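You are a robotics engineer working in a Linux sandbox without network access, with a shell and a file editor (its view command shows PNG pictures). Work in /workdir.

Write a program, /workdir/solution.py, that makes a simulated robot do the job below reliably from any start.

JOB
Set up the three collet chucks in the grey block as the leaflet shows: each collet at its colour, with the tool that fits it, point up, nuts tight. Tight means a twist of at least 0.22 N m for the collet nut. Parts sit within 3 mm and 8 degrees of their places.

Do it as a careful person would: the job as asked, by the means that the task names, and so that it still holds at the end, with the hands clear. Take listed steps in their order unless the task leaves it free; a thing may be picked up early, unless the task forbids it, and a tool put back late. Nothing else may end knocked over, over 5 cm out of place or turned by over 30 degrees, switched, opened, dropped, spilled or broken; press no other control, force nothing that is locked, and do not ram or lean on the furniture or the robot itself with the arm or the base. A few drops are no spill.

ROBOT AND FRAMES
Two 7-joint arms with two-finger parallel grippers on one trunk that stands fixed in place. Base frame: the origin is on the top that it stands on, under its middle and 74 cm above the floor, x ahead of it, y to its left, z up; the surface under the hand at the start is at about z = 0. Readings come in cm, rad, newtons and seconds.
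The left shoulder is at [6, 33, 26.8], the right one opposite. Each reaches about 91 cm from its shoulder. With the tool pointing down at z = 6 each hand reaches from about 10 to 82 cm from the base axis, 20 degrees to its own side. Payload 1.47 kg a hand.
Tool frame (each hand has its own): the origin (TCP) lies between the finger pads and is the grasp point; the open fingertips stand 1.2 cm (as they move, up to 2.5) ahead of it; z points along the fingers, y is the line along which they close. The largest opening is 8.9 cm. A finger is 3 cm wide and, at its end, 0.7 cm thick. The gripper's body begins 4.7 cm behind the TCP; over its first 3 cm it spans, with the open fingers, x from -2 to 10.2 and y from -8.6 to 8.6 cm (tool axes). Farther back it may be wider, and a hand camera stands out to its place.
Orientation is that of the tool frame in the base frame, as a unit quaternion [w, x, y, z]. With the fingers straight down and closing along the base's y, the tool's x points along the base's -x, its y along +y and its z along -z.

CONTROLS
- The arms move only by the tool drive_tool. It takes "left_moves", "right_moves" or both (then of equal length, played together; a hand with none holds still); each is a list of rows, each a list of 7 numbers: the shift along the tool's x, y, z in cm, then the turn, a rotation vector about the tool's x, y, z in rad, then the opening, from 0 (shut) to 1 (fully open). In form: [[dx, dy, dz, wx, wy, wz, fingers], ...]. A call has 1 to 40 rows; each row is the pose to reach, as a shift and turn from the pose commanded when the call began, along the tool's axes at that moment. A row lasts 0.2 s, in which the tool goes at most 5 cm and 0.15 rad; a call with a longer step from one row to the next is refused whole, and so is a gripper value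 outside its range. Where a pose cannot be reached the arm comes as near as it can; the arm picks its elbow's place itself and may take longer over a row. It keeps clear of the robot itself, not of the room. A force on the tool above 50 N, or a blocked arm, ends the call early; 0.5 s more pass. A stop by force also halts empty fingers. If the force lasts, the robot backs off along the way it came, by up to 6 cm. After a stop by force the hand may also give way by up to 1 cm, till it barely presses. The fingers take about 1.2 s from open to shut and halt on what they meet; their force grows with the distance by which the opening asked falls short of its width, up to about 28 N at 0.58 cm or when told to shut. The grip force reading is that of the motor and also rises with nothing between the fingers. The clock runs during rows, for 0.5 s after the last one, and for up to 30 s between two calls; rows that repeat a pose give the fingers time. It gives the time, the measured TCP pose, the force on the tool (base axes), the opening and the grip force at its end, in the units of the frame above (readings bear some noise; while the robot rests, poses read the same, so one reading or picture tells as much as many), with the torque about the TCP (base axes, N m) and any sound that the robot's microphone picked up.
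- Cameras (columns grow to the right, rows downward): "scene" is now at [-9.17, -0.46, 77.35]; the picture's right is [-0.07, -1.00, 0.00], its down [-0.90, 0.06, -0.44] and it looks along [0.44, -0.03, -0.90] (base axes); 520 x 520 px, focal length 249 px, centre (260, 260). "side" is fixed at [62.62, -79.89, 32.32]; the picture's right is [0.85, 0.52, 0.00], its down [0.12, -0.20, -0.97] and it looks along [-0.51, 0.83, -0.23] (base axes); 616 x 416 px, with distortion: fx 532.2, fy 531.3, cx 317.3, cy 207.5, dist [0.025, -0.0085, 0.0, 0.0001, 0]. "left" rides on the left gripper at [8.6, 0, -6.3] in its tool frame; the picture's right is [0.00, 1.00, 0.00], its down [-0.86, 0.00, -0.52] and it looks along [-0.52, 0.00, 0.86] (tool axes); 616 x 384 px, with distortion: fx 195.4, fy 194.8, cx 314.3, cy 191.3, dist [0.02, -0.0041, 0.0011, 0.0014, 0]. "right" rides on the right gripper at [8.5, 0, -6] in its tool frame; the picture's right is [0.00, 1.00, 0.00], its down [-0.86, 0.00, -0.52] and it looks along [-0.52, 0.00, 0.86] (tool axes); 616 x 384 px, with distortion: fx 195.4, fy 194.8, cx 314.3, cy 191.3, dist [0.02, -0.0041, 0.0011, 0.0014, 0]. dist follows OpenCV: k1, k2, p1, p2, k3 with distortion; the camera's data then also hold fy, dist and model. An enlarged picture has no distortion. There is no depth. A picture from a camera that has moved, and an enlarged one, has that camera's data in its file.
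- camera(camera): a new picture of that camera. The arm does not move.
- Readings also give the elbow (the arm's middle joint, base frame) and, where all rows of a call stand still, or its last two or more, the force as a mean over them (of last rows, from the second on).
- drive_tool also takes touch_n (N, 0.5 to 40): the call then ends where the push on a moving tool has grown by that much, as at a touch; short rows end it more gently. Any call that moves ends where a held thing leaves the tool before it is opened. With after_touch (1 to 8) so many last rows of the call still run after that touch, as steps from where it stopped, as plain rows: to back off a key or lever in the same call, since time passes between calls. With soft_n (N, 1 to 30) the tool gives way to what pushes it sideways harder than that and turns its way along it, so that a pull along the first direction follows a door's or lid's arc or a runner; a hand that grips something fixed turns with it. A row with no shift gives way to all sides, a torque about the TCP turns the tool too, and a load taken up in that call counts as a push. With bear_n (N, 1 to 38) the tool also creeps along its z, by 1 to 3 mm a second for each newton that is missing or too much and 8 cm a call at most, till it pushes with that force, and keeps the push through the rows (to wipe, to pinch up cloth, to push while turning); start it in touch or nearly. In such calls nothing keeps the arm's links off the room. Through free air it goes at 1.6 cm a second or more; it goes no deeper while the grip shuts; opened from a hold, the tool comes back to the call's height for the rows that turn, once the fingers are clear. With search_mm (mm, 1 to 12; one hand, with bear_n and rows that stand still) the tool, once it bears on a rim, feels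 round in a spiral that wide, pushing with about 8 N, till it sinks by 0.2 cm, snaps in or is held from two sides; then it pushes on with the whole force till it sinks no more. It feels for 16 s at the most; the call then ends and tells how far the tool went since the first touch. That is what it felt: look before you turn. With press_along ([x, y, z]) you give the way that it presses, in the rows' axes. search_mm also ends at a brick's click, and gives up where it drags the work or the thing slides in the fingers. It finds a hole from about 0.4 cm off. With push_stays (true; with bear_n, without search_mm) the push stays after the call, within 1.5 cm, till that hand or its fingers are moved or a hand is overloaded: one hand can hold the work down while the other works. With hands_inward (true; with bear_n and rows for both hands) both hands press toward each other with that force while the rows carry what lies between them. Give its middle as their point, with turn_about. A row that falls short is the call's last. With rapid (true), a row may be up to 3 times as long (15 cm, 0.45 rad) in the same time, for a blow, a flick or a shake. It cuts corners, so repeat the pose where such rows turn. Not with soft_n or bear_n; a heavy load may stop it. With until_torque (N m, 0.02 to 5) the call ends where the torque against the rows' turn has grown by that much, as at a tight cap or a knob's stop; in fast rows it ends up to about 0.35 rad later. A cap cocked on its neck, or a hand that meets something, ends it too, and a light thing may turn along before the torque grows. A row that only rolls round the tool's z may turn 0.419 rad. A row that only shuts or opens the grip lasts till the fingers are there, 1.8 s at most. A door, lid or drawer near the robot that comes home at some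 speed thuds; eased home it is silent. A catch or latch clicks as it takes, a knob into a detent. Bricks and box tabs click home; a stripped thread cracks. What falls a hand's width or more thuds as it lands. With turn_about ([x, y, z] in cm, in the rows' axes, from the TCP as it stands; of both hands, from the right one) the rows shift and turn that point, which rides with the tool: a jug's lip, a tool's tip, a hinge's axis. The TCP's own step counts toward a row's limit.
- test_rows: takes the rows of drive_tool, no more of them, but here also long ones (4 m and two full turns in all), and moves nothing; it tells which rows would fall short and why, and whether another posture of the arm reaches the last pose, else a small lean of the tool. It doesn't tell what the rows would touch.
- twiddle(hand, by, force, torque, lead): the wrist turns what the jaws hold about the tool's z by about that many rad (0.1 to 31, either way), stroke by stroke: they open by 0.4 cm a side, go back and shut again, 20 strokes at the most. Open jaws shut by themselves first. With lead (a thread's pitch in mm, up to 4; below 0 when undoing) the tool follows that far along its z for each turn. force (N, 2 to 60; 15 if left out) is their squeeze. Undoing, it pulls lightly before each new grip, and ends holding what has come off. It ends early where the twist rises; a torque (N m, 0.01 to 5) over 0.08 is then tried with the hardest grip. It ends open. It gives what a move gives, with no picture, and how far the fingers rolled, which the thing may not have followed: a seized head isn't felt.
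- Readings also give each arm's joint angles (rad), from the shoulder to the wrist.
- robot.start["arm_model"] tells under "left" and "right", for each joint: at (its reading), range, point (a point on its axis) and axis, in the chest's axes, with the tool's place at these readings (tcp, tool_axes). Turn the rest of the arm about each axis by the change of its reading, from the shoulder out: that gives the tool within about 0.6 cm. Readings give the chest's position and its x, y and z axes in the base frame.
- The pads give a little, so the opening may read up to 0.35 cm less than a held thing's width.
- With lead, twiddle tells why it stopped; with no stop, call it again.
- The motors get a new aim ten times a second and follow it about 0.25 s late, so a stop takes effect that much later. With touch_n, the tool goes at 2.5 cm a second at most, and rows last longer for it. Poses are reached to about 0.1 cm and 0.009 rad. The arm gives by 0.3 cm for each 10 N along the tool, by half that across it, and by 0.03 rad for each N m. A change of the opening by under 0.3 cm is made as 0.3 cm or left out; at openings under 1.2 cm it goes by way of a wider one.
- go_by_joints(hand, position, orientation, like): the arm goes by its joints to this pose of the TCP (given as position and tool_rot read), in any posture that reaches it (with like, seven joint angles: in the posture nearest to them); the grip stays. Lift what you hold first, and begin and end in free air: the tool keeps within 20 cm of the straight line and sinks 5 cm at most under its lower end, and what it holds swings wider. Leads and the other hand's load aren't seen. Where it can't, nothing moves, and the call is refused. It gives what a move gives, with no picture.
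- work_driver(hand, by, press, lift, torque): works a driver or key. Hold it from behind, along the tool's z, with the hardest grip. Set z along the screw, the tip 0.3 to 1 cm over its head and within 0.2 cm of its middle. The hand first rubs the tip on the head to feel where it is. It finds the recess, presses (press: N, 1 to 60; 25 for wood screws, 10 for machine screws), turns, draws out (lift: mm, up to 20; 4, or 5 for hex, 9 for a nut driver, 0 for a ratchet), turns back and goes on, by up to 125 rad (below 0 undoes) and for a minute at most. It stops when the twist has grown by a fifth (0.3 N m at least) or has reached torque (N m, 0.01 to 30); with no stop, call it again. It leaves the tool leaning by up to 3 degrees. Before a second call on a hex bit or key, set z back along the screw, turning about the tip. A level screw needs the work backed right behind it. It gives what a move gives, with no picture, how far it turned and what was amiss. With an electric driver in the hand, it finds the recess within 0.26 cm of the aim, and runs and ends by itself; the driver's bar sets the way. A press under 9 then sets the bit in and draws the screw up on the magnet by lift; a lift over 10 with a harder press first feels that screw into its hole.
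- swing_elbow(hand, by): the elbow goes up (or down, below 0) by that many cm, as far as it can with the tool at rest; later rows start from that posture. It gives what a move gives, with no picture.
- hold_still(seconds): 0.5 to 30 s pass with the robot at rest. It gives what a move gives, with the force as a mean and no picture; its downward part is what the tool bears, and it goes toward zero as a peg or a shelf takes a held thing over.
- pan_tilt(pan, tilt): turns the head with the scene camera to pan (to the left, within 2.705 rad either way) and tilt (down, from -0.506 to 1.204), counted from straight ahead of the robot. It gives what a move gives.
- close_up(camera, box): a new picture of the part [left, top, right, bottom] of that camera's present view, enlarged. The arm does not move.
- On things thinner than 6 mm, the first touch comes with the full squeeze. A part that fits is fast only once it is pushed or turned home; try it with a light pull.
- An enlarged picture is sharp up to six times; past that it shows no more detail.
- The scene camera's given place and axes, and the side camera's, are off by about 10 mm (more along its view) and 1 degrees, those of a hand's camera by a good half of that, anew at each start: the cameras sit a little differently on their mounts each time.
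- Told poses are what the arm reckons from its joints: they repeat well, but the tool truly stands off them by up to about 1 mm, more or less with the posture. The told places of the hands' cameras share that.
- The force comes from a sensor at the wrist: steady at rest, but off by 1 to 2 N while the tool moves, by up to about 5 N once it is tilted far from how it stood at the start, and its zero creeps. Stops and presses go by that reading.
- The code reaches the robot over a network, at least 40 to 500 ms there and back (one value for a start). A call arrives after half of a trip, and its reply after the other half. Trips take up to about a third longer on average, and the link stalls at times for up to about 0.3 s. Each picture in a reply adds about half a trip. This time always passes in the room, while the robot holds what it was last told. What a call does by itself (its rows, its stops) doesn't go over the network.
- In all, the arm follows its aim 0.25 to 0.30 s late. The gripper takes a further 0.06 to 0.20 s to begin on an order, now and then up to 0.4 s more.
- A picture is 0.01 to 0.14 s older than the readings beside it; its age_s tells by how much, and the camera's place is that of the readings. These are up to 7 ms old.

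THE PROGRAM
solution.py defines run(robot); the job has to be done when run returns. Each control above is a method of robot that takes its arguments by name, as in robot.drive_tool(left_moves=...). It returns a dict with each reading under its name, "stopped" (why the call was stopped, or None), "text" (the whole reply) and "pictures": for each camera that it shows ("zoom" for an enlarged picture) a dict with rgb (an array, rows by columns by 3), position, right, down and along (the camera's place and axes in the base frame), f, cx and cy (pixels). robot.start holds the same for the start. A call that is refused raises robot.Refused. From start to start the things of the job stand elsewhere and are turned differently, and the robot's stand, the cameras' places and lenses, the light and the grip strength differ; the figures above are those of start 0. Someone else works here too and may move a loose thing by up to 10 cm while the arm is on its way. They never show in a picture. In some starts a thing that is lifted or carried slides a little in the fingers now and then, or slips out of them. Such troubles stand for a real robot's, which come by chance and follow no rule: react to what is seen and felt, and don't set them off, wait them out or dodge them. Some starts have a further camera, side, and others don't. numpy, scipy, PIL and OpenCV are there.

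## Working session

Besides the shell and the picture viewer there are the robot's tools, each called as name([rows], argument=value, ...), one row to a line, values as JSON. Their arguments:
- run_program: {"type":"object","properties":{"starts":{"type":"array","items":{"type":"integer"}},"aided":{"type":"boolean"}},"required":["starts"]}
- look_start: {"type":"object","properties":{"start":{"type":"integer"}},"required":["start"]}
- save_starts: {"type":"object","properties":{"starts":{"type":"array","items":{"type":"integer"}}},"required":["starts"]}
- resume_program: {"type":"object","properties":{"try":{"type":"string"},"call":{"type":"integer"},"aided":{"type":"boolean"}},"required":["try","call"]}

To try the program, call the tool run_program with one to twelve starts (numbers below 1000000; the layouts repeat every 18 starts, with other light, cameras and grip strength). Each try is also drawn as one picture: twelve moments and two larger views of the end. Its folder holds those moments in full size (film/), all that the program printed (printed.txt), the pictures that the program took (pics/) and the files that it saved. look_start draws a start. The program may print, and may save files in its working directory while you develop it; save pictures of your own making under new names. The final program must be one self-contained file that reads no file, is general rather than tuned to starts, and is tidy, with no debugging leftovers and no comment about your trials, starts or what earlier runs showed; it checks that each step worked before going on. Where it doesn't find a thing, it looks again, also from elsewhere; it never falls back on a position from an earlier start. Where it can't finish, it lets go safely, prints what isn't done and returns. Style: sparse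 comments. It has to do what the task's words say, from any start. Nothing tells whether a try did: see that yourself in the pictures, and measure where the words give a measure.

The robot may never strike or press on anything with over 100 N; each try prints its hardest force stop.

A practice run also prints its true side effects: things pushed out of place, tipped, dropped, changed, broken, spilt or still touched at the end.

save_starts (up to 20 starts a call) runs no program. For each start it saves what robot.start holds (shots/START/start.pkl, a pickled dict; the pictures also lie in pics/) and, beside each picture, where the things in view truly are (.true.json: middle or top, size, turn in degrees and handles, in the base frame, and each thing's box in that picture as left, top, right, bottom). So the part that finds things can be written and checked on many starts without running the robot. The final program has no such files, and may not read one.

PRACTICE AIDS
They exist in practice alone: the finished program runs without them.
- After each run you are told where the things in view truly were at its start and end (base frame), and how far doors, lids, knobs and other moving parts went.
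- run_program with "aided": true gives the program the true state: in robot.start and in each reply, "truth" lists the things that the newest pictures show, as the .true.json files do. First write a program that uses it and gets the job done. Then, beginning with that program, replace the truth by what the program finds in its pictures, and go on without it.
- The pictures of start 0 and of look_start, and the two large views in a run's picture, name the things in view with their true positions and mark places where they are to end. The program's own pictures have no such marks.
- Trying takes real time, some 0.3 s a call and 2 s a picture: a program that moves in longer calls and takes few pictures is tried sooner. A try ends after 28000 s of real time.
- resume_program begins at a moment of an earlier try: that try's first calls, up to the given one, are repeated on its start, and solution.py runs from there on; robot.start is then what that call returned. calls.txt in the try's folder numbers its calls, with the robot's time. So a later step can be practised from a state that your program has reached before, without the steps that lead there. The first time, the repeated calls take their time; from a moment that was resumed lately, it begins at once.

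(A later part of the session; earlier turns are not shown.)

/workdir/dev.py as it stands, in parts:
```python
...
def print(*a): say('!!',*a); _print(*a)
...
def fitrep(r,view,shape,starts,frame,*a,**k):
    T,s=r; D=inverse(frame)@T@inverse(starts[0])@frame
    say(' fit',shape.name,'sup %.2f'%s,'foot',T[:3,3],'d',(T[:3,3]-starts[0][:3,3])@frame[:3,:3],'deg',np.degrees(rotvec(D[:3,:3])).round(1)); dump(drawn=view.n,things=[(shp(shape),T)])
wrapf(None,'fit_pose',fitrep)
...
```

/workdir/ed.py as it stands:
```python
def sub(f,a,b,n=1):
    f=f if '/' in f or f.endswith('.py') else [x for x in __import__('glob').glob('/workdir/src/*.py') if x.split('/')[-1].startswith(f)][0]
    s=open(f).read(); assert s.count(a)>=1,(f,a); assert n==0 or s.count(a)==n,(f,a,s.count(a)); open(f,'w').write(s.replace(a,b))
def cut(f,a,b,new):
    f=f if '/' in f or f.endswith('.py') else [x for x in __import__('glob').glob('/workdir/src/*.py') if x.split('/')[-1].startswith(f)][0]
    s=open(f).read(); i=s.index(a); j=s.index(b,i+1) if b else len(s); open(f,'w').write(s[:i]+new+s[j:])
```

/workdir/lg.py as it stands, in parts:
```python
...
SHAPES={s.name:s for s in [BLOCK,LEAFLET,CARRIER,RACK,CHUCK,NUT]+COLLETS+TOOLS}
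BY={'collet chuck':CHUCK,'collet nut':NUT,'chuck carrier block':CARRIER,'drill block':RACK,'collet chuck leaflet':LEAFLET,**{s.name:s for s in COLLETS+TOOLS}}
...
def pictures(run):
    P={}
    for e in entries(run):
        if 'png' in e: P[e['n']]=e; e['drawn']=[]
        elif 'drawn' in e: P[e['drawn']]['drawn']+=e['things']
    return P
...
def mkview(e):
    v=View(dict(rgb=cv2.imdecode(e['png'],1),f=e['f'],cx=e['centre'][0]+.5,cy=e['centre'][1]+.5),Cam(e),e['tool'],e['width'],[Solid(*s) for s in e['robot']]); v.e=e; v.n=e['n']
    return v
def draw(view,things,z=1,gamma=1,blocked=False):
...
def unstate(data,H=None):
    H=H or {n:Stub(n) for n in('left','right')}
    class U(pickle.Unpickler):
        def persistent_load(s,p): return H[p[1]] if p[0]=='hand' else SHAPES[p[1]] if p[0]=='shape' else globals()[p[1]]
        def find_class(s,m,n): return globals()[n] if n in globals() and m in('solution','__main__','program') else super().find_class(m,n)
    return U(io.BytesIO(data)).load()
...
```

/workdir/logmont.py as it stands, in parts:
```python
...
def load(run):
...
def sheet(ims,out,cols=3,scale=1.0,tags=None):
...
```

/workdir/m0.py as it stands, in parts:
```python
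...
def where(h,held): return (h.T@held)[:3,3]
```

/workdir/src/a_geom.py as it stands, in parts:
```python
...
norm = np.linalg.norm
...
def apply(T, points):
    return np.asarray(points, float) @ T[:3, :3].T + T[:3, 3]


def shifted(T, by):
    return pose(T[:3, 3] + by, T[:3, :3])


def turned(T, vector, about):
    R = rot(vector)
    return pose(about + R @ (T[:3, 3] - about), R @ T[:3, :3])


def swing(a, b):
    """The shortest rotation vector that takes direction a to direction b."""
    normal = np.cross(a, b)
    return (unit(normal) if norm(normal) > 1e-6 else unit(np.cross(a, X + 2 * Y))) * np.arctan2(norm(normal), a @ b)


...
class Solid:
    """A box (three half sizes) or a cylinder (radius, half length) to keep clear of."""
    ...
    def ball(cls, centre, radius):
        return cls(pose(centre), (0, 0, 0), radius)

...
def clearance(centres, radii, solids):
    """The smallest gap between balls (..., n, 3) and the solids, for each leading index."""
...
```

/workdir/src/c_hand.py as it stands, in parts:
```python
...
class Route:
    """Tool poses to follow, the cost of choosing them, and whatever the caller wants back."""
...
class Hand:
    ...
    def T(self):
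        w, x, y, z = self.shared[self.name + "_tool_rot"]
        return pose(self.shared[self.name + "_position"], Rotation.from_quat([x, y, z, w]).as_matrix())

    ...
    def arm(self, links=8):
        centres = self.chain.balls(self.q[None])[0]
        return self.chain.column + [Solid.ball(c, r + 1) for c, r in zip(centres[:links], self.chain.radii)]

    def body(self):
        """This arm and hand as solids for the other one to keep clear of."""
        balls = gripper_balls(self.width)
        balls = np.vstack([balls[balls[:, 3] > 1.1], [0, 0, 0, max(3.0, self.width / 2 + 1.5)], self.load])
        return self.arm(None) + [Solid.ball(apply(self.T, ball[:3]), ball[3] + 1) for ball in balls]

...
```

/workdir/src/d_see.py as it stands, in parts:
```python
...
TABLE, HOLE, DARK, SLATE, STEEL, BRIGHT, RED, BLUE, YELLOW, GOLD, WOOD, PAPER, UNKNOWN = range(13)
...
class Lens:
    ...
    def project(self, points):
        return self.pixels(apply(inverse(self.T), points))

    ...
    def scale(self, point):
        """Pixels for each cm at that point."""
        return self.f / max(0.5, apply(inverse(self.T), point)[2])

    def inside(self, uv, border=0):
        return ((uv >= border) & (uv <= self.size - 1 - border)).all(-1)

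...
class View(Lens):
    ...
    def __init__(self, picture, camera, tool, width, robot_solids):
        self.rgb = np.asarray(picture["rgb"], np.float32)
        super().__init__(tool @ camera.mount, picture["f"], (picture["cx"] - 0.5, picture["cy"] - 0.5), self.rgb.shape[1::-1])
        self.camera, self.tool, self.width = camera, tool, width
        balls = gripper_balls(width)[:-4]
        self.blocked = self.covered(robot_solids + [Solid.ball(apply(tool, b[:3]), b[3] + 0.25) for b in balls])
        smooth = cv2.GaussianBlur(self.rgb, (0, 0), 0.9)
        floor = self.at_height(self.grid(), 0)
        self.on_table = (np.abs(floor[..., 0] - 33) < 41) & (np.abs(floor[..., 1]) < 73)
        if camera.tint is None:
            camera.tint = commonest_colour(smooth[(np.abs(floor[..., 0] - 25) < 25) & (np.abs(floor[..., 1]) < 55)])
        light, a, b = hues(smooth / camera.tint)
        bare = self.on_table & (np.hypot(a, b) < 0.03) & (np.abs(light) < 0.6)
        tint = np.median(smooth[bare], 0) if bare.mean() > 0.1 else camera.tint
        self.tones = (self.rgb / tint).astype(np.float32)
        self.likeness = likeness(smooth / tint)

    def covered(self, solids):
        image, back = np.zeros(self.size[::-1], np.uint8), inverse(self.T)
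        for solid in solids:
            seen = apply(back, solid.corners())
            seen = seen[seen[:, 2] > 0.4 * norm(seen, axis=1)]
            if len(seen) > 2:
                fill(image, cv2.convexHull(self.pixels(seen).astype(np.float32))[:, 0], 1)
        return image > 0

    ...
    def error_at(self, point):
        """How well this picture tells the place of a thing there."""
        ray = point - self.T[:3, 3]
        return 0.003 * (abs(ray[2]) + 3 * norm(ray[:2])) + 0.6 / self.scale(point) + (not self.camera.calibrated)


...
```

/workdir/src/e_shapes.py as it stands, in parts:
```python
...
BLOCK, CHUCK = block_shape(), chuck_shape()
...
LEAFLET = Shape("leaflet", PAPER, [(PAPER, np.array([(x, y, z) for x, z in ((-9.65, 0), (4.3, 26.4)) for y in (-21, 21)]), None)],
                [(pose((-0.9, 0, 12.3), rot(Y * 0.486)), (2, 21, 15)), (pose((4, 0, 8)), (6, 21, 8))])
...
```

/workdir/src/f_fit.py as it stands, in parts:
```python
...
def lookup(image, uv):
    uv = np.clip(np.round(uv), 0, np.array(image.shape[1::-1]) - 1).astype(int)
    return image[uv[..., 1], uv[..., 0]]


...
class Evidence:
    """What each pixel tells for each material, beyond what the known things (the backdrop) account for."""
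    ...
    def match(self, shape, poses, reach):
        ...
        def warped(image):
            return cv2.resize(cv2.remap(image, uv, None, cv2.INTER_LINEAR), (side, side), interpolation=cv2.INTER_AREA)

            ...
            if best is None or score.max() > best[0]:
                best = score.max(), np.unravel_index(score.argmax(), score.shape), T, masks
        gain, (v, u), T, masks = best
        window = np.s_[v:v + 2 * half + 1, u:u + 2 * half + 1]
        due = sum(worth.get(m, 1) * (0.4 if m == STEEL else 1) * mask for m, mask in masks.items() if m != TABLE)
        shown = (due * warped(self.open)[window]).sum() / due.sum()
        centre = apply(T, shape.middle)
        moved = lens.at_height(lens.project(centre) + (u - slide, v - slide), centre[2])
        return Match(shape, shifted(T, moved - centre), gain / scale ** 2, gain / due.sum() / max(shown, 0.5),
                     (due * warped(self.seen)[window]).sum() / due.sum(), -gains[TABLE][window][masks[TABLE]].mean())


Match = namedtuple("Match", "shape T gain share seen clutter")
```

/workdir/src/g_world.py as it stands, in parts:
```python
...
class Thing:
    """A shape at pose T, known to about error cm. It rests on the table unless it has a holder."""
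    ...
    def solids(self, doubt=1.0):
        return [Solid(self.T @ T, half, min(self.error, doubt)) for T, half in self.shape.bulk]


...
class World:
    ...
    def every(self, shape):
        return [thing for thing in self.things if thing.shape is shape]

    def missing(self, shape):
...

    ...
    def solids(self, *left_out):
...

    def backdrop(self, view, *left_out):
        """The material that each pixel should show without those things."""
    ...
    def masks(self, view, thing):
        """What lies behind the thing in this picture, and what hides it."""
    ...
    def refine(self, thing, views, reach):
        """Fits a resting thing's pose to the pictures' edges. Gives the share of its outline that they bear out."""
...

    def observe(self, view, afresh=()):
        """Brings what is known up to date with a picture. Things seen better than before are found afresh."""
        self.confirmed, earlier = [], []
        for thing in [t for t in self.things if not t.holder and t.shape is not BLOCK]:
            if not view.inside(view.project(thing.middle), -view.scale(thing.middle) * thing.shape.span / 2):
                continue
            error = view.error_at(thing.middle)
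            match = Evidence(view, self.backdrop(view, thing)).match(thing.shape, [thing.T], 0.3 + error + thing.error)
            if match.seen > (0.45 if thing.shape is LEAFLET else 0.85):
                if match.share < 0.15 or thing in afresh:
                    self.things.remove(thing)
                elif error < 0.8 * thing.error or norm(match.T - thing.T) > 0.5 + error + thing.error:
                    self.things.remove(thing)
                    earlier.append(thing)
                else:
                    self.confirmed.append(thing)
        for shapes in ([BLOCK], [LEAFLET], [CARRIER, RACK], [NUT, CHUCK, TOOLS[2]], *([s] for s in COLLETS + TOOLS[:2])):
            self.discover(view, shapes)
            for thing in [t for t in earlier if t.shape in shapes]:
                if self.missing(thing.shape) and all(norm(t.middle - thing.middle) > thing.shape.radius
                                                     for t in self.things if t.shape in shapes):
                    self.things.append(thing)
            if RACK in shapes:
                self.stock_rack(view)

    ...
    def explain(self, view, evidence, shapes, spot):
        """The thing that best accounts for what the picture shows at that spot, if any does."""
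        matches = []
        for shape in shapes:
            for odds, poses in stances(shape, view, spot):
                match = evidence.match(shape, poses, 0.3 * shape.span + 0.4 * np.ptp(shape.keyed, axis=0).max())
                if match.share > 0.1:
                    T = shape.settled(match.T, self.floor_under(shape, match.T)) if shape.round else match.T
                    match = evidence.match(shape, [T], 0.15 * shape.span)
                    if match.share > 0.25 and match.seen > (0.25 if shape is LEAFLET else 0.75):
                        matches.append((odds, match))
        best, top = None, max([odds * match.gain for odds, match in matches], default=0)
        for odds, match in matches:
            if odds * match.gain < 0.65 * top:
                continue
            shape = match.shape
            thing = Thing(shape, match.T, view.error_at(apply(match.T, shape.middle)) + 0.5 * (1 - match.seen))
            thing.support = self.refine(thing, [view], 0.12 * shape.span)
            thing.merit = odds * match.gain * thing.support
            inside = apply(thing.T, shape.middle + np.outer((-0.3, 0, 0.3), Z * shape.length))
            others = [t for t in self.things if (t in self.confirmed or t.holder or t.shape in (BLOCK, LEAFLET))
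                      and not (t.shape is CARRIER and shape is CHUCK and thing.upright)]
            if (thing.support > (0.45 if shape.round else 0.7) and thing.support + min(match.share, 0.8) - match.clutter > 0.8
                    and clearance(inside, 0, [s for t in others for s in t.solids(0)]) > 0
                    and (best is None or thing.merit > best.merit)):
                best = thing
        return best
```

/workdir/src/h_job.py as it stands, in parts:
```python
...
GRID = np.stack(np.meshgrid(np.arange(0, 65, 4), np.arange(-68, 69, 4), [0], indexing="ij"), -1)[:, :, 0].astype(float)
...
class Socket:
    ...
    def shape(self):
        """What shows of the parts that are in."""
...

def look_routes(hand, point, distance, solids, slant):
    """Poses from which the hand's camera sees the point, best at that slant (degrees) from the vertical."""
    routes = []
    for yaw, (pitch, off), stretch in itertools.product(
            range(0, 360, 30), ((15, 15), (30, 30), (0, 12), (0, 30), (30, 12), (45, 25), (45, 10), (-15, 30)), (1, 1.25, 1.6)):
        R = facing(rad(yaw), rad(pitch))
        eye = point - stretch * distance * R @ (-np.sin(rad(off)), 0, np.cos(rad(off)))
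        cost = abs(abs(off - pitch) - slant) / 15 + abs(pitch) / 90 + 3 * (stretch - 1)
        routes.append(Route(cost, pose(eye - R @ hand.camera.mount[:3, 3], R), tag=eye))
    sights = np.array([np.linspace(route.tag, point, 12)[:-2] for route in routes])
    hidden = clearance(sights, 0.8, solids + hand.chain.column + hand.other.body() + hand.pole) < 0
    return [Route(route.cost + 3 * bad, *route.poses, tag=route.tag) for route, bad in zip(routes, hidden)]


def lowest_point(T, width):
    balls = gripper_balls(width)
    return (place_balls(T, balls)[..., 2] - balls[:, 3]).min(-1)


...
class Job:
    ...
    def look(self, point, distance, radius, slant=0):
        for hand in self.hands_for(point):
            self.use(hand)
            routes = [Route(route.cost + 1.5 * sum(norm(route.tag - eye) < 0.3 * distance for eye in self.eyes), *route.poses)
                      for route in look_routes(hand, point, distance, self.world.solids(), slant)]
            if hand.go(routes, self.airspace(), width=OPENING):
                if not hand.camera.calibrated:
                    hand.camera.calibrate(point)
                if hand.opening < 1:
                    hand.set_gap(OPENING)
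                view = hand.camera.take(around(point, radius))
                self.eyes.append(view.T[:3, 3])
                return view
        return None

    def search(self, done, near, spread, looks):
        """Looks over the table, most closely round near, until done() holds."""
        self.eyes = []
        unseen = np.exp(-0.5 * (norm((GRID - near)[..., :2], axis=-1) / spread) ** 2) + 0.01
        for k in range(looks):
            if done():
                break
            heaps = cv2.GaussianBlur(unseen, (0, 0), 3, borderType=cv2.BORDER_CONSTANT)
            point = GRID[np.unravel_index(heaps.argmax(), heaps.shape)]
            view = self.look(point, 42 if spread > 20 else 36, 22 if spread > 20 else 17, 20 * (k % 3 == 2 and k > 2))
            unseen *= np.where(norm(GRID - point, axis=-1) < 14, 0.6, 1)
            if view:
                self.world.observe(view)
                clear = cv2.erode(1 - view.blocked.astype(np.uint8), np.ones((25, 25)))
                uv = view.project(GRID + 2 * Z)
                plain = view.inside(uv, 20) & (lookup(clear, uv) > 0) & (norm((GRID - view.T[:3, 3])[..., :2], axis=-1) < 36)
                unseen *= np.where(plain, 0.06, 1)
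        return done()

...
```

View /workdir/v/a.png

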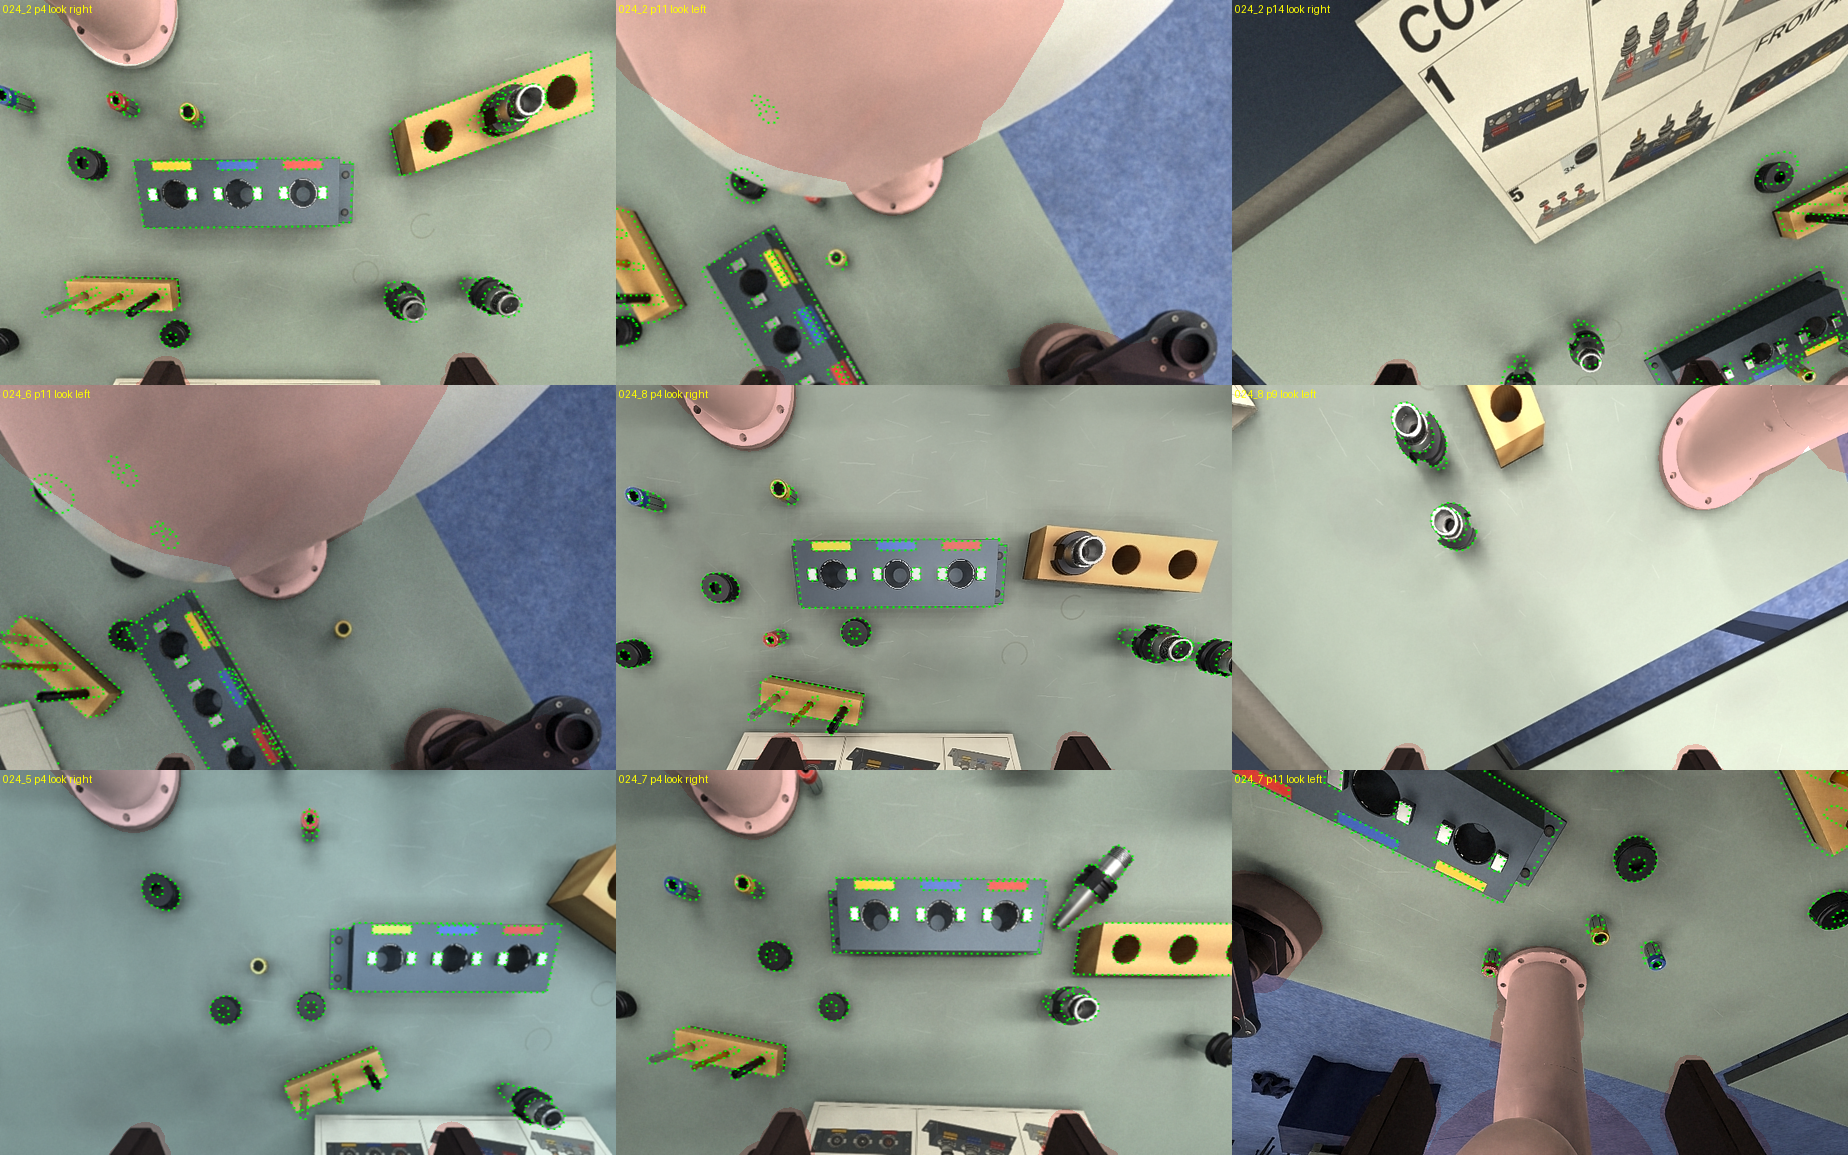

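```bash
cd /workdir; python3 - <<'E'
from ed import *
sub('d_','seen = seen[seen[:, 2] > 0.4 * norm(seen, axis=1)]','seen = seen[seen[:, 2] > np.maximum(0.5, 0.05 * norm(seen, axis=1))]')
E
cat > dbg.py <<'E'
from lg import *
import lg
def debug(run,n,names):
    e=pictures(run)[n]; v=mkview(e); W=unstate(e['state'])[0]['world']
    m0,r0,s0=Evidence.match,World.refine,Evidence.spots
    def m(s,shape,poses,reach):
        r=m0(s,shape,poses,reach)
        if shape.name in names and r.share>.05: print('  match',shape.name,len(poses),r.T[:3,3],'up %.1f gain %.1f share %.2f seen %.2f clut %.2f'%(r.T[2,2],r.gain,r.share,r.seen,r.clutter))
        return r
    def rf(w,t,views,reach):
        r=r0(w,t,views,reach)
        if t.shape.name in names: print('  refine',t.shape.name,t.T[:3,3],'sup %.2f'%r); out.append((t.shape,t.T))
        return r
    def sp(s,shape,c,l):
        r=s0(s,shape,c,l)
        if any(SHAPES[x].key==shape.key for x in names): print('spots',shape.name,np.round(r).tolist())
        return r
    out=[]; Evidence.match,World.refine,Evidence.spots=m,rf,sp
    print('==',run,n); W.observe(v); Evidence.match,World.refine,Evidence.spots=m0,r0,s0
    print('missing',[s.name for s in W.due if W.missing(s)])
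    return draw(v,out,blocked=True)
if __name__=='__main__':
    sheet([debug(r,int(n),x.replace('_',' ').split(',')) for r,n,x in (a.split(':') for a in sys.argv[1:])],'v/a.png',3)
E
python3 dbg.py 024_2:14:leaflet 024_2:10:leaflet 024_6:11:yellow_collet 024_5:4:yellow_collet 024_8:4:chuck_carrier 024_2:11:red_collet
```

```text
== 024_2 14
spots leaflet [[493.0, 13.0], [360.0, 120.0], [226.0, 146.0], [520.0, 146.0], [333.0, 253.0], [253.0, 13.0]]
  match leaflet 17 [ 64.44 -18.82  -0.  ] up 1.0 gain 468.7 share 0.82 seen 0.54 clut 0.02
  match leaflet 1 [ 65.3  -24.34  -0.  ] up 1.0 gain 329.6 share 0.65 seen 0.43 clut 0.01
  refine leaflet [ 66.52 -21.78  -0.  ] sup 0.21
  match leaflet 17 [ 65.06 -24.02   0.  ] up 1.0 gain 241.4 share 0.44 seen 0.31 clut 0.02
  match leaflet 1 [ 64.21 -18.97   0.  ] up 1.0 gain 442.8 share 0.80 seen 0.52 clut 0.03
  refine leaflet [ 65.05 -21.57   0.  ] sup 0.68
  match leaflet 17 [ 65.27 -17.7    0.  ] up 1.0 gain 368.5 share 0.61 seen 0.41 clut 0.03
  match leaflet 1 [ 65.68 -24.15   0.  ] up 1.0 gain 310.2 share 0.59 seen 0.40 clut 0.01
  refine leaflet [ 68.53 -21.08   0.  ] sup 0.47
  match leaflet 17 [ 62.28 -19.01   0.  ] up 1.0 gain 472.9 share 0.80 seen 0.76 clut 0.03
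  match leaflet 1 [ 63.07 -24.48   0.  ] up 1.0 gain 321.7 share 0.62 seen 0.42 clut 0.02
  refine leaflet [ 64.37 -21.73   0.  ] sup 0.60
  match leaflet 17 [ 62.68 -20.67   0.  ] up 1.0 gain 245.8 share 0.65 seen 0.56 clut 0.09
  match leaflet 1 [ 63.09 -22.12   0.  ] up 1.0 gain 316.9 share 0.57 seen 0.41 clut 0.04
  refine leaflet [ 62.91 -21.35   0.  ] sup 0.20
  match leaflet 17 [ 66.57 -19.75   0.  ] up 1.0 gain 405.5 share 0.64 seen 0.40 clut 0.02
  match leaflet 1 [ 65.73 -24.17   0.  ] up 1.0 gain 366.8 share 0.67 seen 0.40 clut 0.02
  refine leaflet [ 68.53 -21.08   0.  ] sup 0.47
missing ['leaflet']
== 024_2 10
spots leaflet [[13.0, 200.0], [146.0, 173.0], [40.0, 333.0], [120.0, 40.0], [253.0, 306.0]]
  match leaflet 17 [ 66.69 -16.04  -0.  ] up 1.0 gain 242.7 share 0.42 seen 0.28 clut 0.02
  match leaflet 1 [ 64.19 -22.93  -0.  ] up 1.0 gain 263.5 share 0.54 seen 0.43 clut 0.19
  refine leaflet [ 64.54 -21.8   -0.  ] sup 0.61
  match leaflet 17 [ 67.29 -10.56   0.  ] up 1.0 gain 152.3 share 0.25 seen 0.18 clut 0.01
  match leaflet 1 [ 64.05 -17.41   0.  ] up 1.0 gain 192.6 share 0.43 seen 0.36 clut 0.19
  refine leaflet [ 64.63 -18.11   0.  ] sup 0.51
  match leaflet 17 [ 62.27 -26.53   0.  ] up 1.0 gain 290.5 share 0.63 seen 0.49 clut 0.08
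  match leaflet 1 [ 64.67 -19.2    0.  ] up 1.0 gain 199.9 share 0.34 seen 0.31 clut 0.03
  refine leaflet [ 64.54 -21.79   0.  ] sup 0.62
  match leaflet 17 [ 66.56 -20.09   0.  ] up 1.0 gain 220.0 share 0.35 seen 0.24 clut 0.01
  match leaflet 1 [ 63.55 -25.98   0.  ] up 1.0 gain 322.1 share 0.62 seen 0.46 clut 0.06
  refine leaflet [ 64.49 -23.99   0.  ] sup 0.42
  match leaflet 17 [ 57.72 -13.17  -0.  ] up 1.0 gain 177.7 share 0.42 seen 0.35 clut 0.05
  match leaflet 1 [ 62.34 -14.88  -0.  ] up 1.0 gain 134.6 share 0.25 seen 0.34 clut 0.21
  refine leaflet [ 64.62 -15.03  -0.  ] sup 0.16
missing ['leaflet']
== 024_6 11
spots yellow collet [[344.0, 248.0], [193.0, 244.0]]
  match yellow collet 24 [  2.75 -21.9    1.  ] up 0.0 gain 1.1 share 0.21 seen 1.00 clut 0.18
  match yellow collet 1 [  2.75 -21.9    1.  ] up 0.0 gain 1.1 share 0.22 seen 1.00 clut 0.18
  match yellow collet 1 [  4.15 -19.91  -0.  ] up 1.0 gain 1.0 share 0.31 seen 1.00 clut 0.33
  match yellow collet 1 [  4.13 -19.82   0.  ] up 1.0 gain 1.0 share 0.30 seen 1.00 clut 0.31
  match yellow collet 1 [  3.86 -19.7    3.4 ] up -1.0 gain 0.3 share 0.21 seen 1.00 clut 0.37
  match yellow collet 1 [  3.86 -19.7    3.4 ] up -1.0 gain 0.3 share 0.21 seen 1.00 clut 0.37
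  refine yellow collet [  4.25 -19.73   0.  ] sup 0.70
  match yellow collet 24 [ 17.33 -28.75   1.  ] up 0.0 gain 2.1 share 0.90 seen 1.00 clut -0.00
  match yellow collet 1 [ 17.33 -28.91   1.  ] up 0.0 gain 2.1 share 0.89 seen 1.00 clut -0.00
  match yellow collet 1 [ 18.17 -29.36  -0.  ] up 1.0 gain 1.1 share 0.57 seen 1.00 clut -0.00
  match yellow collet 1 [ 18.19 -29.78   0.  ] up 1.0 gain 1.2 share 0.59 seen 1.00 clut -0.00
  match yellow collet 1 [ 18.48 -29.98   3.4 ] up -1.0 gain 1.0 share 0.93 seen 1.00 clut -0.00
  match yellow collet 1 [ 18.33 -29.65   3.4 ] up -1.0 gain 1.2 share 1.05 seen 1.00 clut -0.00
  refine yellow collet [ 16.9  -28.89   1.  ] sup 0.46
  refine yellow collet [ 18.18 -29.91   0.  ] sup 0.27
missing ['nut', 'yellow collet']
== 024_5 4
spots yellow collet [[261.0, 194.0]]
  match yellow collet 24 [ 28.82 -20.52   1.  ] up 0.0 gain 0.5 share 0.11 seen 1.00 clut 0.13
  match yellow collet 1 [ 28.82 -20.52   1.  ] up 0.0 gain 0.5 share 0.10 seen 1.00 clut 0.13
  match yellow collet 1 [ 27.79 -18.32  -0.  ] up 1.0 gain 0.9 share 0.27 seen 1.00 clut 0.31
  match yellow collet 1 [ 27.79 -18.32   0.  ] up 1.0 gain 0.9 share 0.28 seen 1.00 clut 0.30
  match yellow collet 1 [ 27.9  -18.57   3.4 ] up -1.0 gain 0.5 share 0.35 seen 1.00 clut 0.35
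  match yellow collet 1 [ 27.83 -18.5    3.4 ] up -1.0 gain 0.5 share 0.34 seen 1.00 clut 0.32
  refine yellow collet [ 27.76 -18.18   0.  ] sup 0.70
missing ['leaflet', 'chuck carrier', 'chuck', 'blue collet', 'yellow collet']
== 024_8 4
spots chuck carrier [[533.0, 177.0], [431.0, 167.0], [208.0, 320.0], [584.0, 167.0], [482.0, 187.0], [157.0, 309.0], [5.0, 269.0], [492.0, 137.0], [574.0, 218.0], [594.0, 269.0]]
  match chuck carrier 30 [25.33 11.43  0.  ] up 1.0 gain 90.5 share 0.71 seen 1.00 clut 0.17
  match chuck carrier 1 [25.29 11.88  0.  ] up 1.0 gain 84.0 share 0.64 seen 1.00 clut 0.02
  refine chuck carrier [25.44 11.71  0.  ] sup 0.67
  match chuck carrier 30 [25.4  13.44  0.  ] up 1.0 gain 53.7 share 0.41 seen 0.98 clut 0.02
  match chuck carrier 1 [25.55 11.65  0.  ] up 1.0 gain 93.1 share 0.73 seen 1.00 clut 0.06
  refine chuck carrier [25.44 11.71  0.  ] sup 0.67
  match chuck carrier 30 [ 54.12 -27.3    0.  ] up 1.0 gain 14.5 share 0.19 seen 0.57 clut 0.21
  match chuck carrier 1 [ 52.74 -26.71   0.  ] up 1.0 gain 20.2 share 0.24 seen 0.66 clut 0.27
  match chuck carrier 30 [25.47 12.62  0.  ] up 1.0 gain 74.5 share 0.60 seen 1.00 clut 0.37
  match chuck carrier 1 [25.55 11.73  0.  ] up 1.0 gain 92.0 share 0.72 seen 1.00 clut 0.04
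  refine chuck carrier [25.44 11.71  0.  ] sup 0.67
  match chuck carrier 30 [25.5  11.93 -0.  ] up 1.0 gain 81.7 share 0.65 seen 1.00 clut 0.01
  match chuck carrier 1 [25.5  11.93 -0.  ] up 1.0 gain 88.7 share 0.69 seen 1.00 clut 0.02
  refine chuck carrier [25.44 11.71 -0.  ] sup 0.67
  match chuck carrier 30 [25.46 11.98  0.  ] up 1.0 gain 83.9 share 0.64 seen 1.00 clut 0.03
  match chuck carrier 1 [25.5  11.54  0.  ] up 1.0 gain 72.8 share 0.59 seen 1.00 clut 0.11
  refine chuck carrier [25.44 11.71  0.  ] sup 0.68
  match chuck carrier 30 [25.07  9.12  0.  ] up 1.0 gain 65.0 share 0.54 seen 1.00 clut 0.39
  match chuck carrier 1 [25.68 11.4   0.  ] up 1.0 gain 49.2 share 0.37 seen 1.00 clut 0.07
  refine chuck carrier [25.44 11.71  0.  ] sup 0.67
  match chuck carrier 30 [26.69 22.57  0.  ] up 1.0 gain 37.4 share 0.43 seen 0.78 clut 0.26
  match chuck carrier 1 [27.8  23.23  0.  ] up 1.0 gain 20.8 share 0.21 seen 0.75 clut 0.16
missing ['leaflet', 'chuck carrier', 'chuck']
== 024_2 11
  match red collet 1 [ 16.64 -33.92   0.  ] up 1.0 gain 0.8 share 0.15 seen 1.00 clut 0.42
spots red collet [[235.0, 382.0], [228.0, 363.0], [195.0, 199.0]]
  match red collet 24 [ 26.69 -12.81   1.  ] up 0.0 gain 3.0 share 1.08 seen 0.98 clut -0.00
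  match red collet 1 [ 26.75 -13.25   1.  ] up 0.0 gain 3.2 share 1.13 seen 1.00 clut -0.00
  match red collet 1 [ 23.84 -13.08  -0.  ] up 1.0 gain 2.5 share 0.98 seen 1.00 clut -0.00
  match red collet 1 [ 23.84 -13.08   0.  ] up 1.0 gain 2.5 share 0.96 seen 1.00 clut -0.00
  match red collet 1 [ 25.26 -13.46   3.4 ] up -1.0 gain 1.1 share 1.01 seen 1.00 clut -0.00
  match red collet 1 [ 25.27 -13.7    3.4 ] up -1.0 gain 1.1 share 1.06 seen 1.00 clut -0.00
  refine red collet [ 26.64 -12.87   1.  ] sup 0.30
  refine red collet [ 24.03 -13.11   0.  ] sup 0.45
  match red collet 24 [ 26.74 -13.43   1.  ] up 0.0 gain 3.1 share 1.13 seen 1.00 clut -0.00
  match red collet 1 [ 26.74 -13.43   1.  ] up 0.0 gain 3.2 share 1.11 seen 1.00 clut -0.00
  match red collet 1 [ 23.85 -13.    -0.  ] up 1.0 gain 2.5 share 0.97 seen 1.00 clut -0.00
  match red collet 1 [ 23.88 -13.1   -0.  ] up 1.0 gain 2.5 share 0.96 seen 1.00 clut -0.00
  match red collet 1 [ 25.21 -13.76   3.4 ] up -1.0 gain 1.1 share 1.05 seen 1.00 clut -0.00
  match red collet 1 [ 25.21 -13.76   3.4 ] up -1.0 gain 1.2 share 1.07 seen 1.00 clut -0.00
  refine red collet [ 26.64 -13.53   1.  ] sup 0.47
  refine red collet [ 24.03 -13.11   0.  ] sup 0.52
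  match red collet 24 [ 15.17 -36.13   1.  ] up 0.0 gain 3.2 share 0.61 seen 1.00 clut 0.43
  match red collet 1 [ 15.17 -36.13   1.  ] up 0.0 gain 3.2 share 0.59 seen 1.00 clut 0.42
  match red collet 1 [ 16.66 -33.97  -0.  ] up 1.0 gain 0.8 share 0.14 seen 1.00 clut 0.42
  match red collet 1 [ 16.66 -33.97   0.  ] up 1.0 gain 0.8 share 0.14 seen 1.00 clut 0.43
  match red collet 1 [ 17.27 -35.54   3.4 ] up -1.0 gain 1.6 share 0.65 seen 1.00 clut 0.82
  match red collet 1 [ 17.27 -35.54   3.4 ] up -1.0 gain 1.7 share 0.65 seen 1.00 clut 0.82
  refine red collet [ 15.68 -36.27   1.  ] sup 0.29
missing ['leaflet', 'red collet']
```

View /workdir/v/a.png

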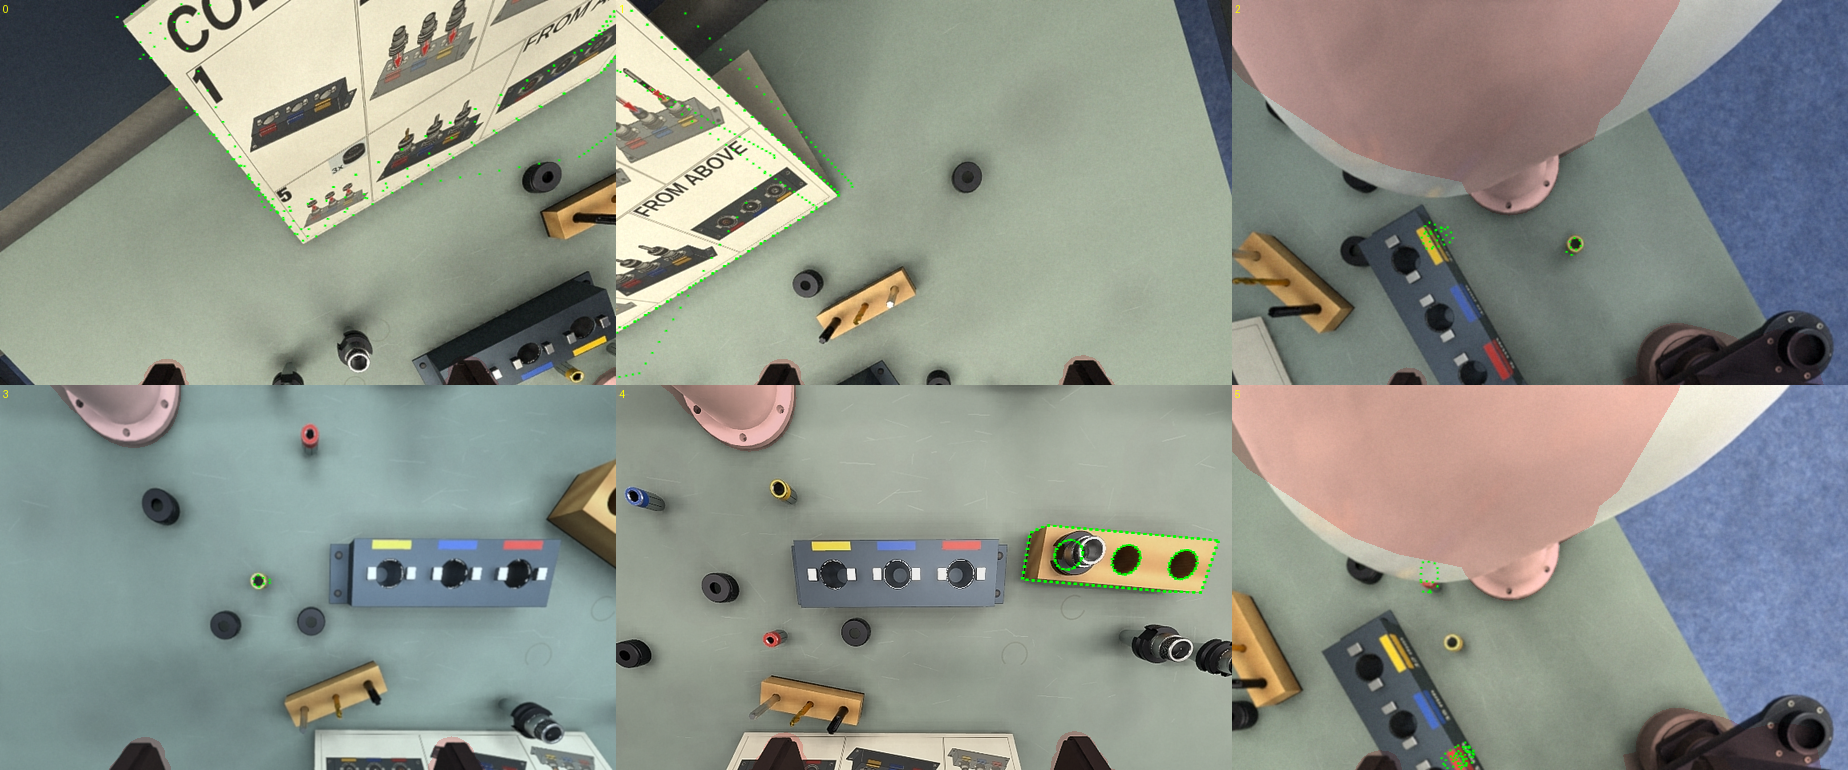

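```bash
cd /workdir; python3 - <<'E'
from ed import *
sub('d_','''        self.blocked = self.covered(robot_solids + [Solid.ball(apply(tool, b[:3]), b[3] + 0.25) for b in balls])''','''        self.blocked = self.covered([Solid(s.T, s.half, 1.25 * s.slack) for s in robot_solids]
                                    + [Solid.ball(apply(tool, b[:3]), b[3] + 0.25) for b in balls])''')
sub('d_','''        return 0.003 * (abs(ray[2]) + 3 * norm(ray[:2])) + 0.6 / self.scale(point) + (not self.camera.calibrated)''','''        return 0.008 * max(0, norm(ray) - 10) * norm(ray) / max(1, abs(ray[2])) + 0.6 / self.scale(point) + (not self.camera.calibrated)''')
sub('f_','''        return Match(shape, shifted(T, moved - centre), gain / scale ** 2, gain / due.sum() / max(shown, 0.5),
                     (due * warped(self.seen)[window]).sum() / due.sum(), -gains[TABLE][window][masks[TABLE]].mean())


Match = namedtuple("Match", "shape T gain share seen clutter")''','''        seen, bare = ((due * warped(image)[window]).sum() / due.sum() for image in (self.seen, self.gains[TABLE] + self.open))
        return Match(shape, shifted(T, moved - centre), gain / scale ** 2, gain / due.sum() / max(shown, 0.5),
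                     seen, bare, -gains[TABLE][window][masks[TABLE]].mean())


Match = namedtuple("Match", "shape T gain share seen bare clutter")''')
cut('g_','    def observe(self','        for shapes in ([BLOCK]','''    def register(self, view):
        """Makes a picture and the grey block agree, moving whichever is less certain."""
        for block in self.every(BLOCK):
            found, error = Thing(BLOCK, block.T), view.error_at(block.middle)
            if view.inside(view.project(block.middle)):
                self.things[self.things.index(block)] = found
                support = self.refine(found, [view], 0.3 + error + block.error)
                self.things[self.things.index(found)] = block
                if support > 0.5 and error < block.error:
                    block.T, block.error = found.T, error
                elif support > 0.5:
                    view.T = shifted(view.T, block.middle - found.middle)

    def observe(self, view):
        """Brings what is known up to date with a picture. Things seen better than before are found afresh."""
        self.register(view)
        self.confirmed, earlier = [], []
        for thing in [t for t in self.things if not t.holder and t.shape is not BLOCK]:
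            if not view.inside(view.project(thing.middle), -view.scale(thing.middle) * thing.shape.span / 2):
                continue
            error = view.error_at(thing.middle)
            match = Evidence(view, self.backdrop(view, thing)).match(thing.shape, [thing.T], 0.3 + error + thing.error)
            if match.seen > (0.45 if thing.shape is LEAFLET else 0.85):
                if match.share < 0.15 and match.bare > 0.5:
                    self.things.remove(thing)
                elif match.share < 0.3 or error < 0.8 * thing.error or norm(match.T - thing.T) > 0.5 + error + thing.error:
                    self.things.remove(thing)
                    earlier.append(thing)
                else:
                    self.confirmed.append(thing)
''')
sub('g_','''            found, error = Thing(BLOCK, block.T), view.error_at(block.middle)
            if view.inside(view.project(block.middle)):
                self.things[self.things.index(block)] = found
                support = self.refine(found, [view], 0.3 + error + block.error)
                self.things[self.things.index(found)] = block
                if support > 0.5 and error < block.error:
                    block.T, block.error = found.T, error
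                elif support > 0.5:
                    view.T = shifted(view.T, block.middle - found.middle)
''','''            known, error = block.T, view.error_at(block.middle)
            if view.inside(view.project(block.middle)) and self.refine(block, [view], 0.3 + error + block.error) > 0.5:
                if error < block.error:
                    known, block.error = block.T, error
                view.T = shifted(view.T, (known - block.T)[:3, 3])
            block.T = known
''')
sub('g_','thing.support > (0.45 if shape.round else 0.7)','thing.support > (0.45 if shape.round else 0.57)')
sub('h_','def look_routes(hand, point, distance, solids, slant):','def look_routes(hand, point, distance, radius, solids, slant):')
cut('h_','    sights = np.array(','def lowest_point','''    spots = point + 0.6 * radius * np.array([0 * X, 0 * X, X, Y, -X, -Y]) + Z
    sights = np.array([np.linspace(route.tag, spots, 14, axis=1)[:, :-2] for route in routes])
    hidden = clearance(sights, 0.8, solids + hand.arm(1) + hand.other.body() + hand.pole) < 0
    return [Route(route.cost + 4 * share, *route.poses, tag=route.tag) for route, share in zip(routes, hidden.mean(1))]


''')
sub('h_','look_routes(hand, point, distance, self.world.solids(), slant)','look_routes(hand, point, distance, radius, self.world.solids(), slant)')
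sub('h_','''                plain = view.inside(uv, 20) & (lookup(clear, uv) > 0) & (norm((GRID - view.T[:3, 3])[..., :2], axis=-1) < 36)
                unseen *= np.where(plain, 0.06, 1)''','''                aside = norm((GRID - view.T[:3, 3])[..., :2], axis=-1)
                plain = view.inside(uv, 20) & (lookup(clear, uv) > 0) & (aside < 36)
                unseen *= np.where(plain, np.where(aside < 6, 0.3, 0.06), 1)''')
E
cat > ro.py <<'E'
# re-run observe on all survey pictures of runs
from lg import *
import json
def truth(n):
    T={}
    for f in glob.glob(f'/workdir/shots/{n%18}/pics/*.true.json'):
        for t in json.load(open(f))['things']: T[t['name'],tuple(np.round(t['centre']))]=t
    return list(T.values())
for run in sys.argv[1:]:
    W=World(); hist=[]; t0=time.time()
    for n,e in pictures(run).items():
        if e['tag'].startswith('look'): W.observe(mkview(e)); hist.append(sum(W.due[s]-len(W.every(s)) for s in W.due))
    errs=[]
    for u in truth(int(run.split('_')[1])):
        c=[(norm((np.array(u['centre'])-(t.T[:3,3] if t.shape is LEAFLET else t.middle))[:2]),t) for t in W.things if BY[u['name']] is t.shape]
        d,t=min(c,key=lambda x:x[0]) if c else (99,None)
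        if not t or d>t.error+.1 or t.shape.round and (u['tilt']>45)==t.upright: errs.append((u['name'],round(float(d),2),t and round(float(t.error),2),t and t.T[2,2].round(1)))
    print(run,hist,round(time.time()-t0),errs,[b.T[:2,3] for b in W.every(BLOCK)])
E
python3 ro.py 024_{0,1,2,3} & python3 ro.py 024_{4,5,6,7,8} > /tmp/o; wait; cat /tmp/o
```

```text
024_0 [0] 6 [] [array([26.86, -4.97])]
024_1 [6, 2, 2, 0] 11 [] [array([26.74,  5.07])]
024_2 [2, 2, 0, 0, 0, 0, 0, 0, 0] 22 [('collet chuck', 0.56, 0.43, np.float64(1.0)), ('red collet', 0.44, 0.33, np.float64(1.0)), ('collet chuck', 0.55, 0.38, np.float64(1.0)), ('silver reamer', 0.61, 0.47, np.float64(1.0)), ('collet chuck', 0.47, 0.36, np.float64(1.0)), ('yellow collet', 0.58, 0.36, np.float64(1.0)), ('black tap', 0.62, 0.47, np.float64(1.0)), ('collet nut', 0.63, 0.47, np.float64(1.0)), ('collet nut', 0.53, 0.32, np.float64(1.0)), ('collet nut', 0.52, 0.33, np.float64(1.0)), ('chuck carrier block', 0.72, 0.39, np.float64(1.0)), ('collet chuck leaflet', 1.13, 0.49, np.float64(1.0))] [array([ 27.47, -20.  ])]
024_3 [9, 2, 2, 2, 1] 16 [('blue collet', 99.0, None, None), ('collet nut', 9.88, 0.37, np.float64(1.0))] [array([ 21.84, -30.14])]
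024_4 [10, 0] 6 [] [array([ 26.69, -24.97])]
024_5 [6, 2, 2, 0] 12 [] [array([26.91,  5.04])]
024_6 [4, 4, 1, 1, 0, 0] 20 [] [array([ 21.98, -20.02])]
024_7 [4, 3, 1, 0] 18 [] [array([ 21.98, -10.05])]
024_8 [1, 1, 0, 0, 0] 13 [] [array([ 26.92, -15.03])]
```

```bash
cd /workdir; python3 - <<'E'
from ed import *
sub('g_','''                if error < block.error:
                    known, block.error = block.T, error
''','''                weight = block.error ** 2 / (block.error ** 2 + error ** 2)
                known = turned(shifted(known, weight * (block.T - known)[:3, 3]), weight * swing(known[:3, 0], block.T[:3, 0]), block.middle)
                block.error = min(block.error, max(0.8 * error, np.sqrt(weight) * error))
''')
sub('g_','"""Makes a picture and the grey block agree, moving whichever is less certain."""','"""Makes a picture and the grey block agree; the less certain one gives way more."""')
E
python3 ro.py 024_2 024_1; python3 lg.py 024_3:4,5,10,11,12 blocked=True;  python3 dbg.py 024_3:11:blue_collet | head -20; python3 lg.py 024_3:4,5,10,11,12 blocked=True
```

```text
024_2 [2, 2, 0, 0, 0, 0, 0, 0, 0] 22 [('collet chuck', 0.56, 0.43, np.float64(1.0)), ('red collet', 0.44, 0.33, np.float64(1.0)), ('collet chuck', 0.55, 0.38, np.float64(1.0)), ('silver reamer', 0.61, 0.47, np.float64(1.0)), ('collet chuck', 0.47, 0.36, np.float64(1.0)), ('yellow collet', 0.58, 0.36, np.float64(1.0)), ('black tap', 0.62, 0.47, np.float64(1.0)), ('collet nut', 0.63, 0.47, np.float64(1.0)), ('collet nut', 0.53, 0.32, np.float64(1.0)), ('collet nut', 0.52, 0.33, np.float64(1.0)), ('chuck carrier block', 0.72, 0.39, np.float64(1.0)), ('collet chuck leaflet', 0.74, 0.49, np.float64(1.0))] [array([ 26.92, -20.03])]
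024_1 [6, 2, 2, 0] 10 [] [array([26.74,  5.07])]
== 024_3 11
spots blue collet [[226.0, 320.0]]
  match blue collet 24 [  4.35 -59.98   1.  ] up 0.0 gain 0.7 share 0.29 seen 0.54 clut 0.07
  match blue collet 1 [  4.35 -59.98   1.  ] up 0.0 gain 0.7 share 0.28 seen 0.54 clut 0.08
  match blue collet 1 [  2.32 -60.31  -0.  ] up 1.0 gain 0.4 share 0.17 seen 0.39 clut 0.08
  match blue collet 1 [  2.29 -60.24   0.  ] up 1.0 gain 0.4 share 0.18 seen 0.37 clut 0.10
  match blue collet 1 [  2.21 -60.65   3.4 ] up -1.0 gain 0.4 share 0.28 seen 0.22 clut 0.05
  match blue collet 1 [  2.18 -60.58   3.4 ] up -1.0 gain 0.4 share 0.29 seen 0.22 clut 0.05
missing ['nut', 'blue collet']
```

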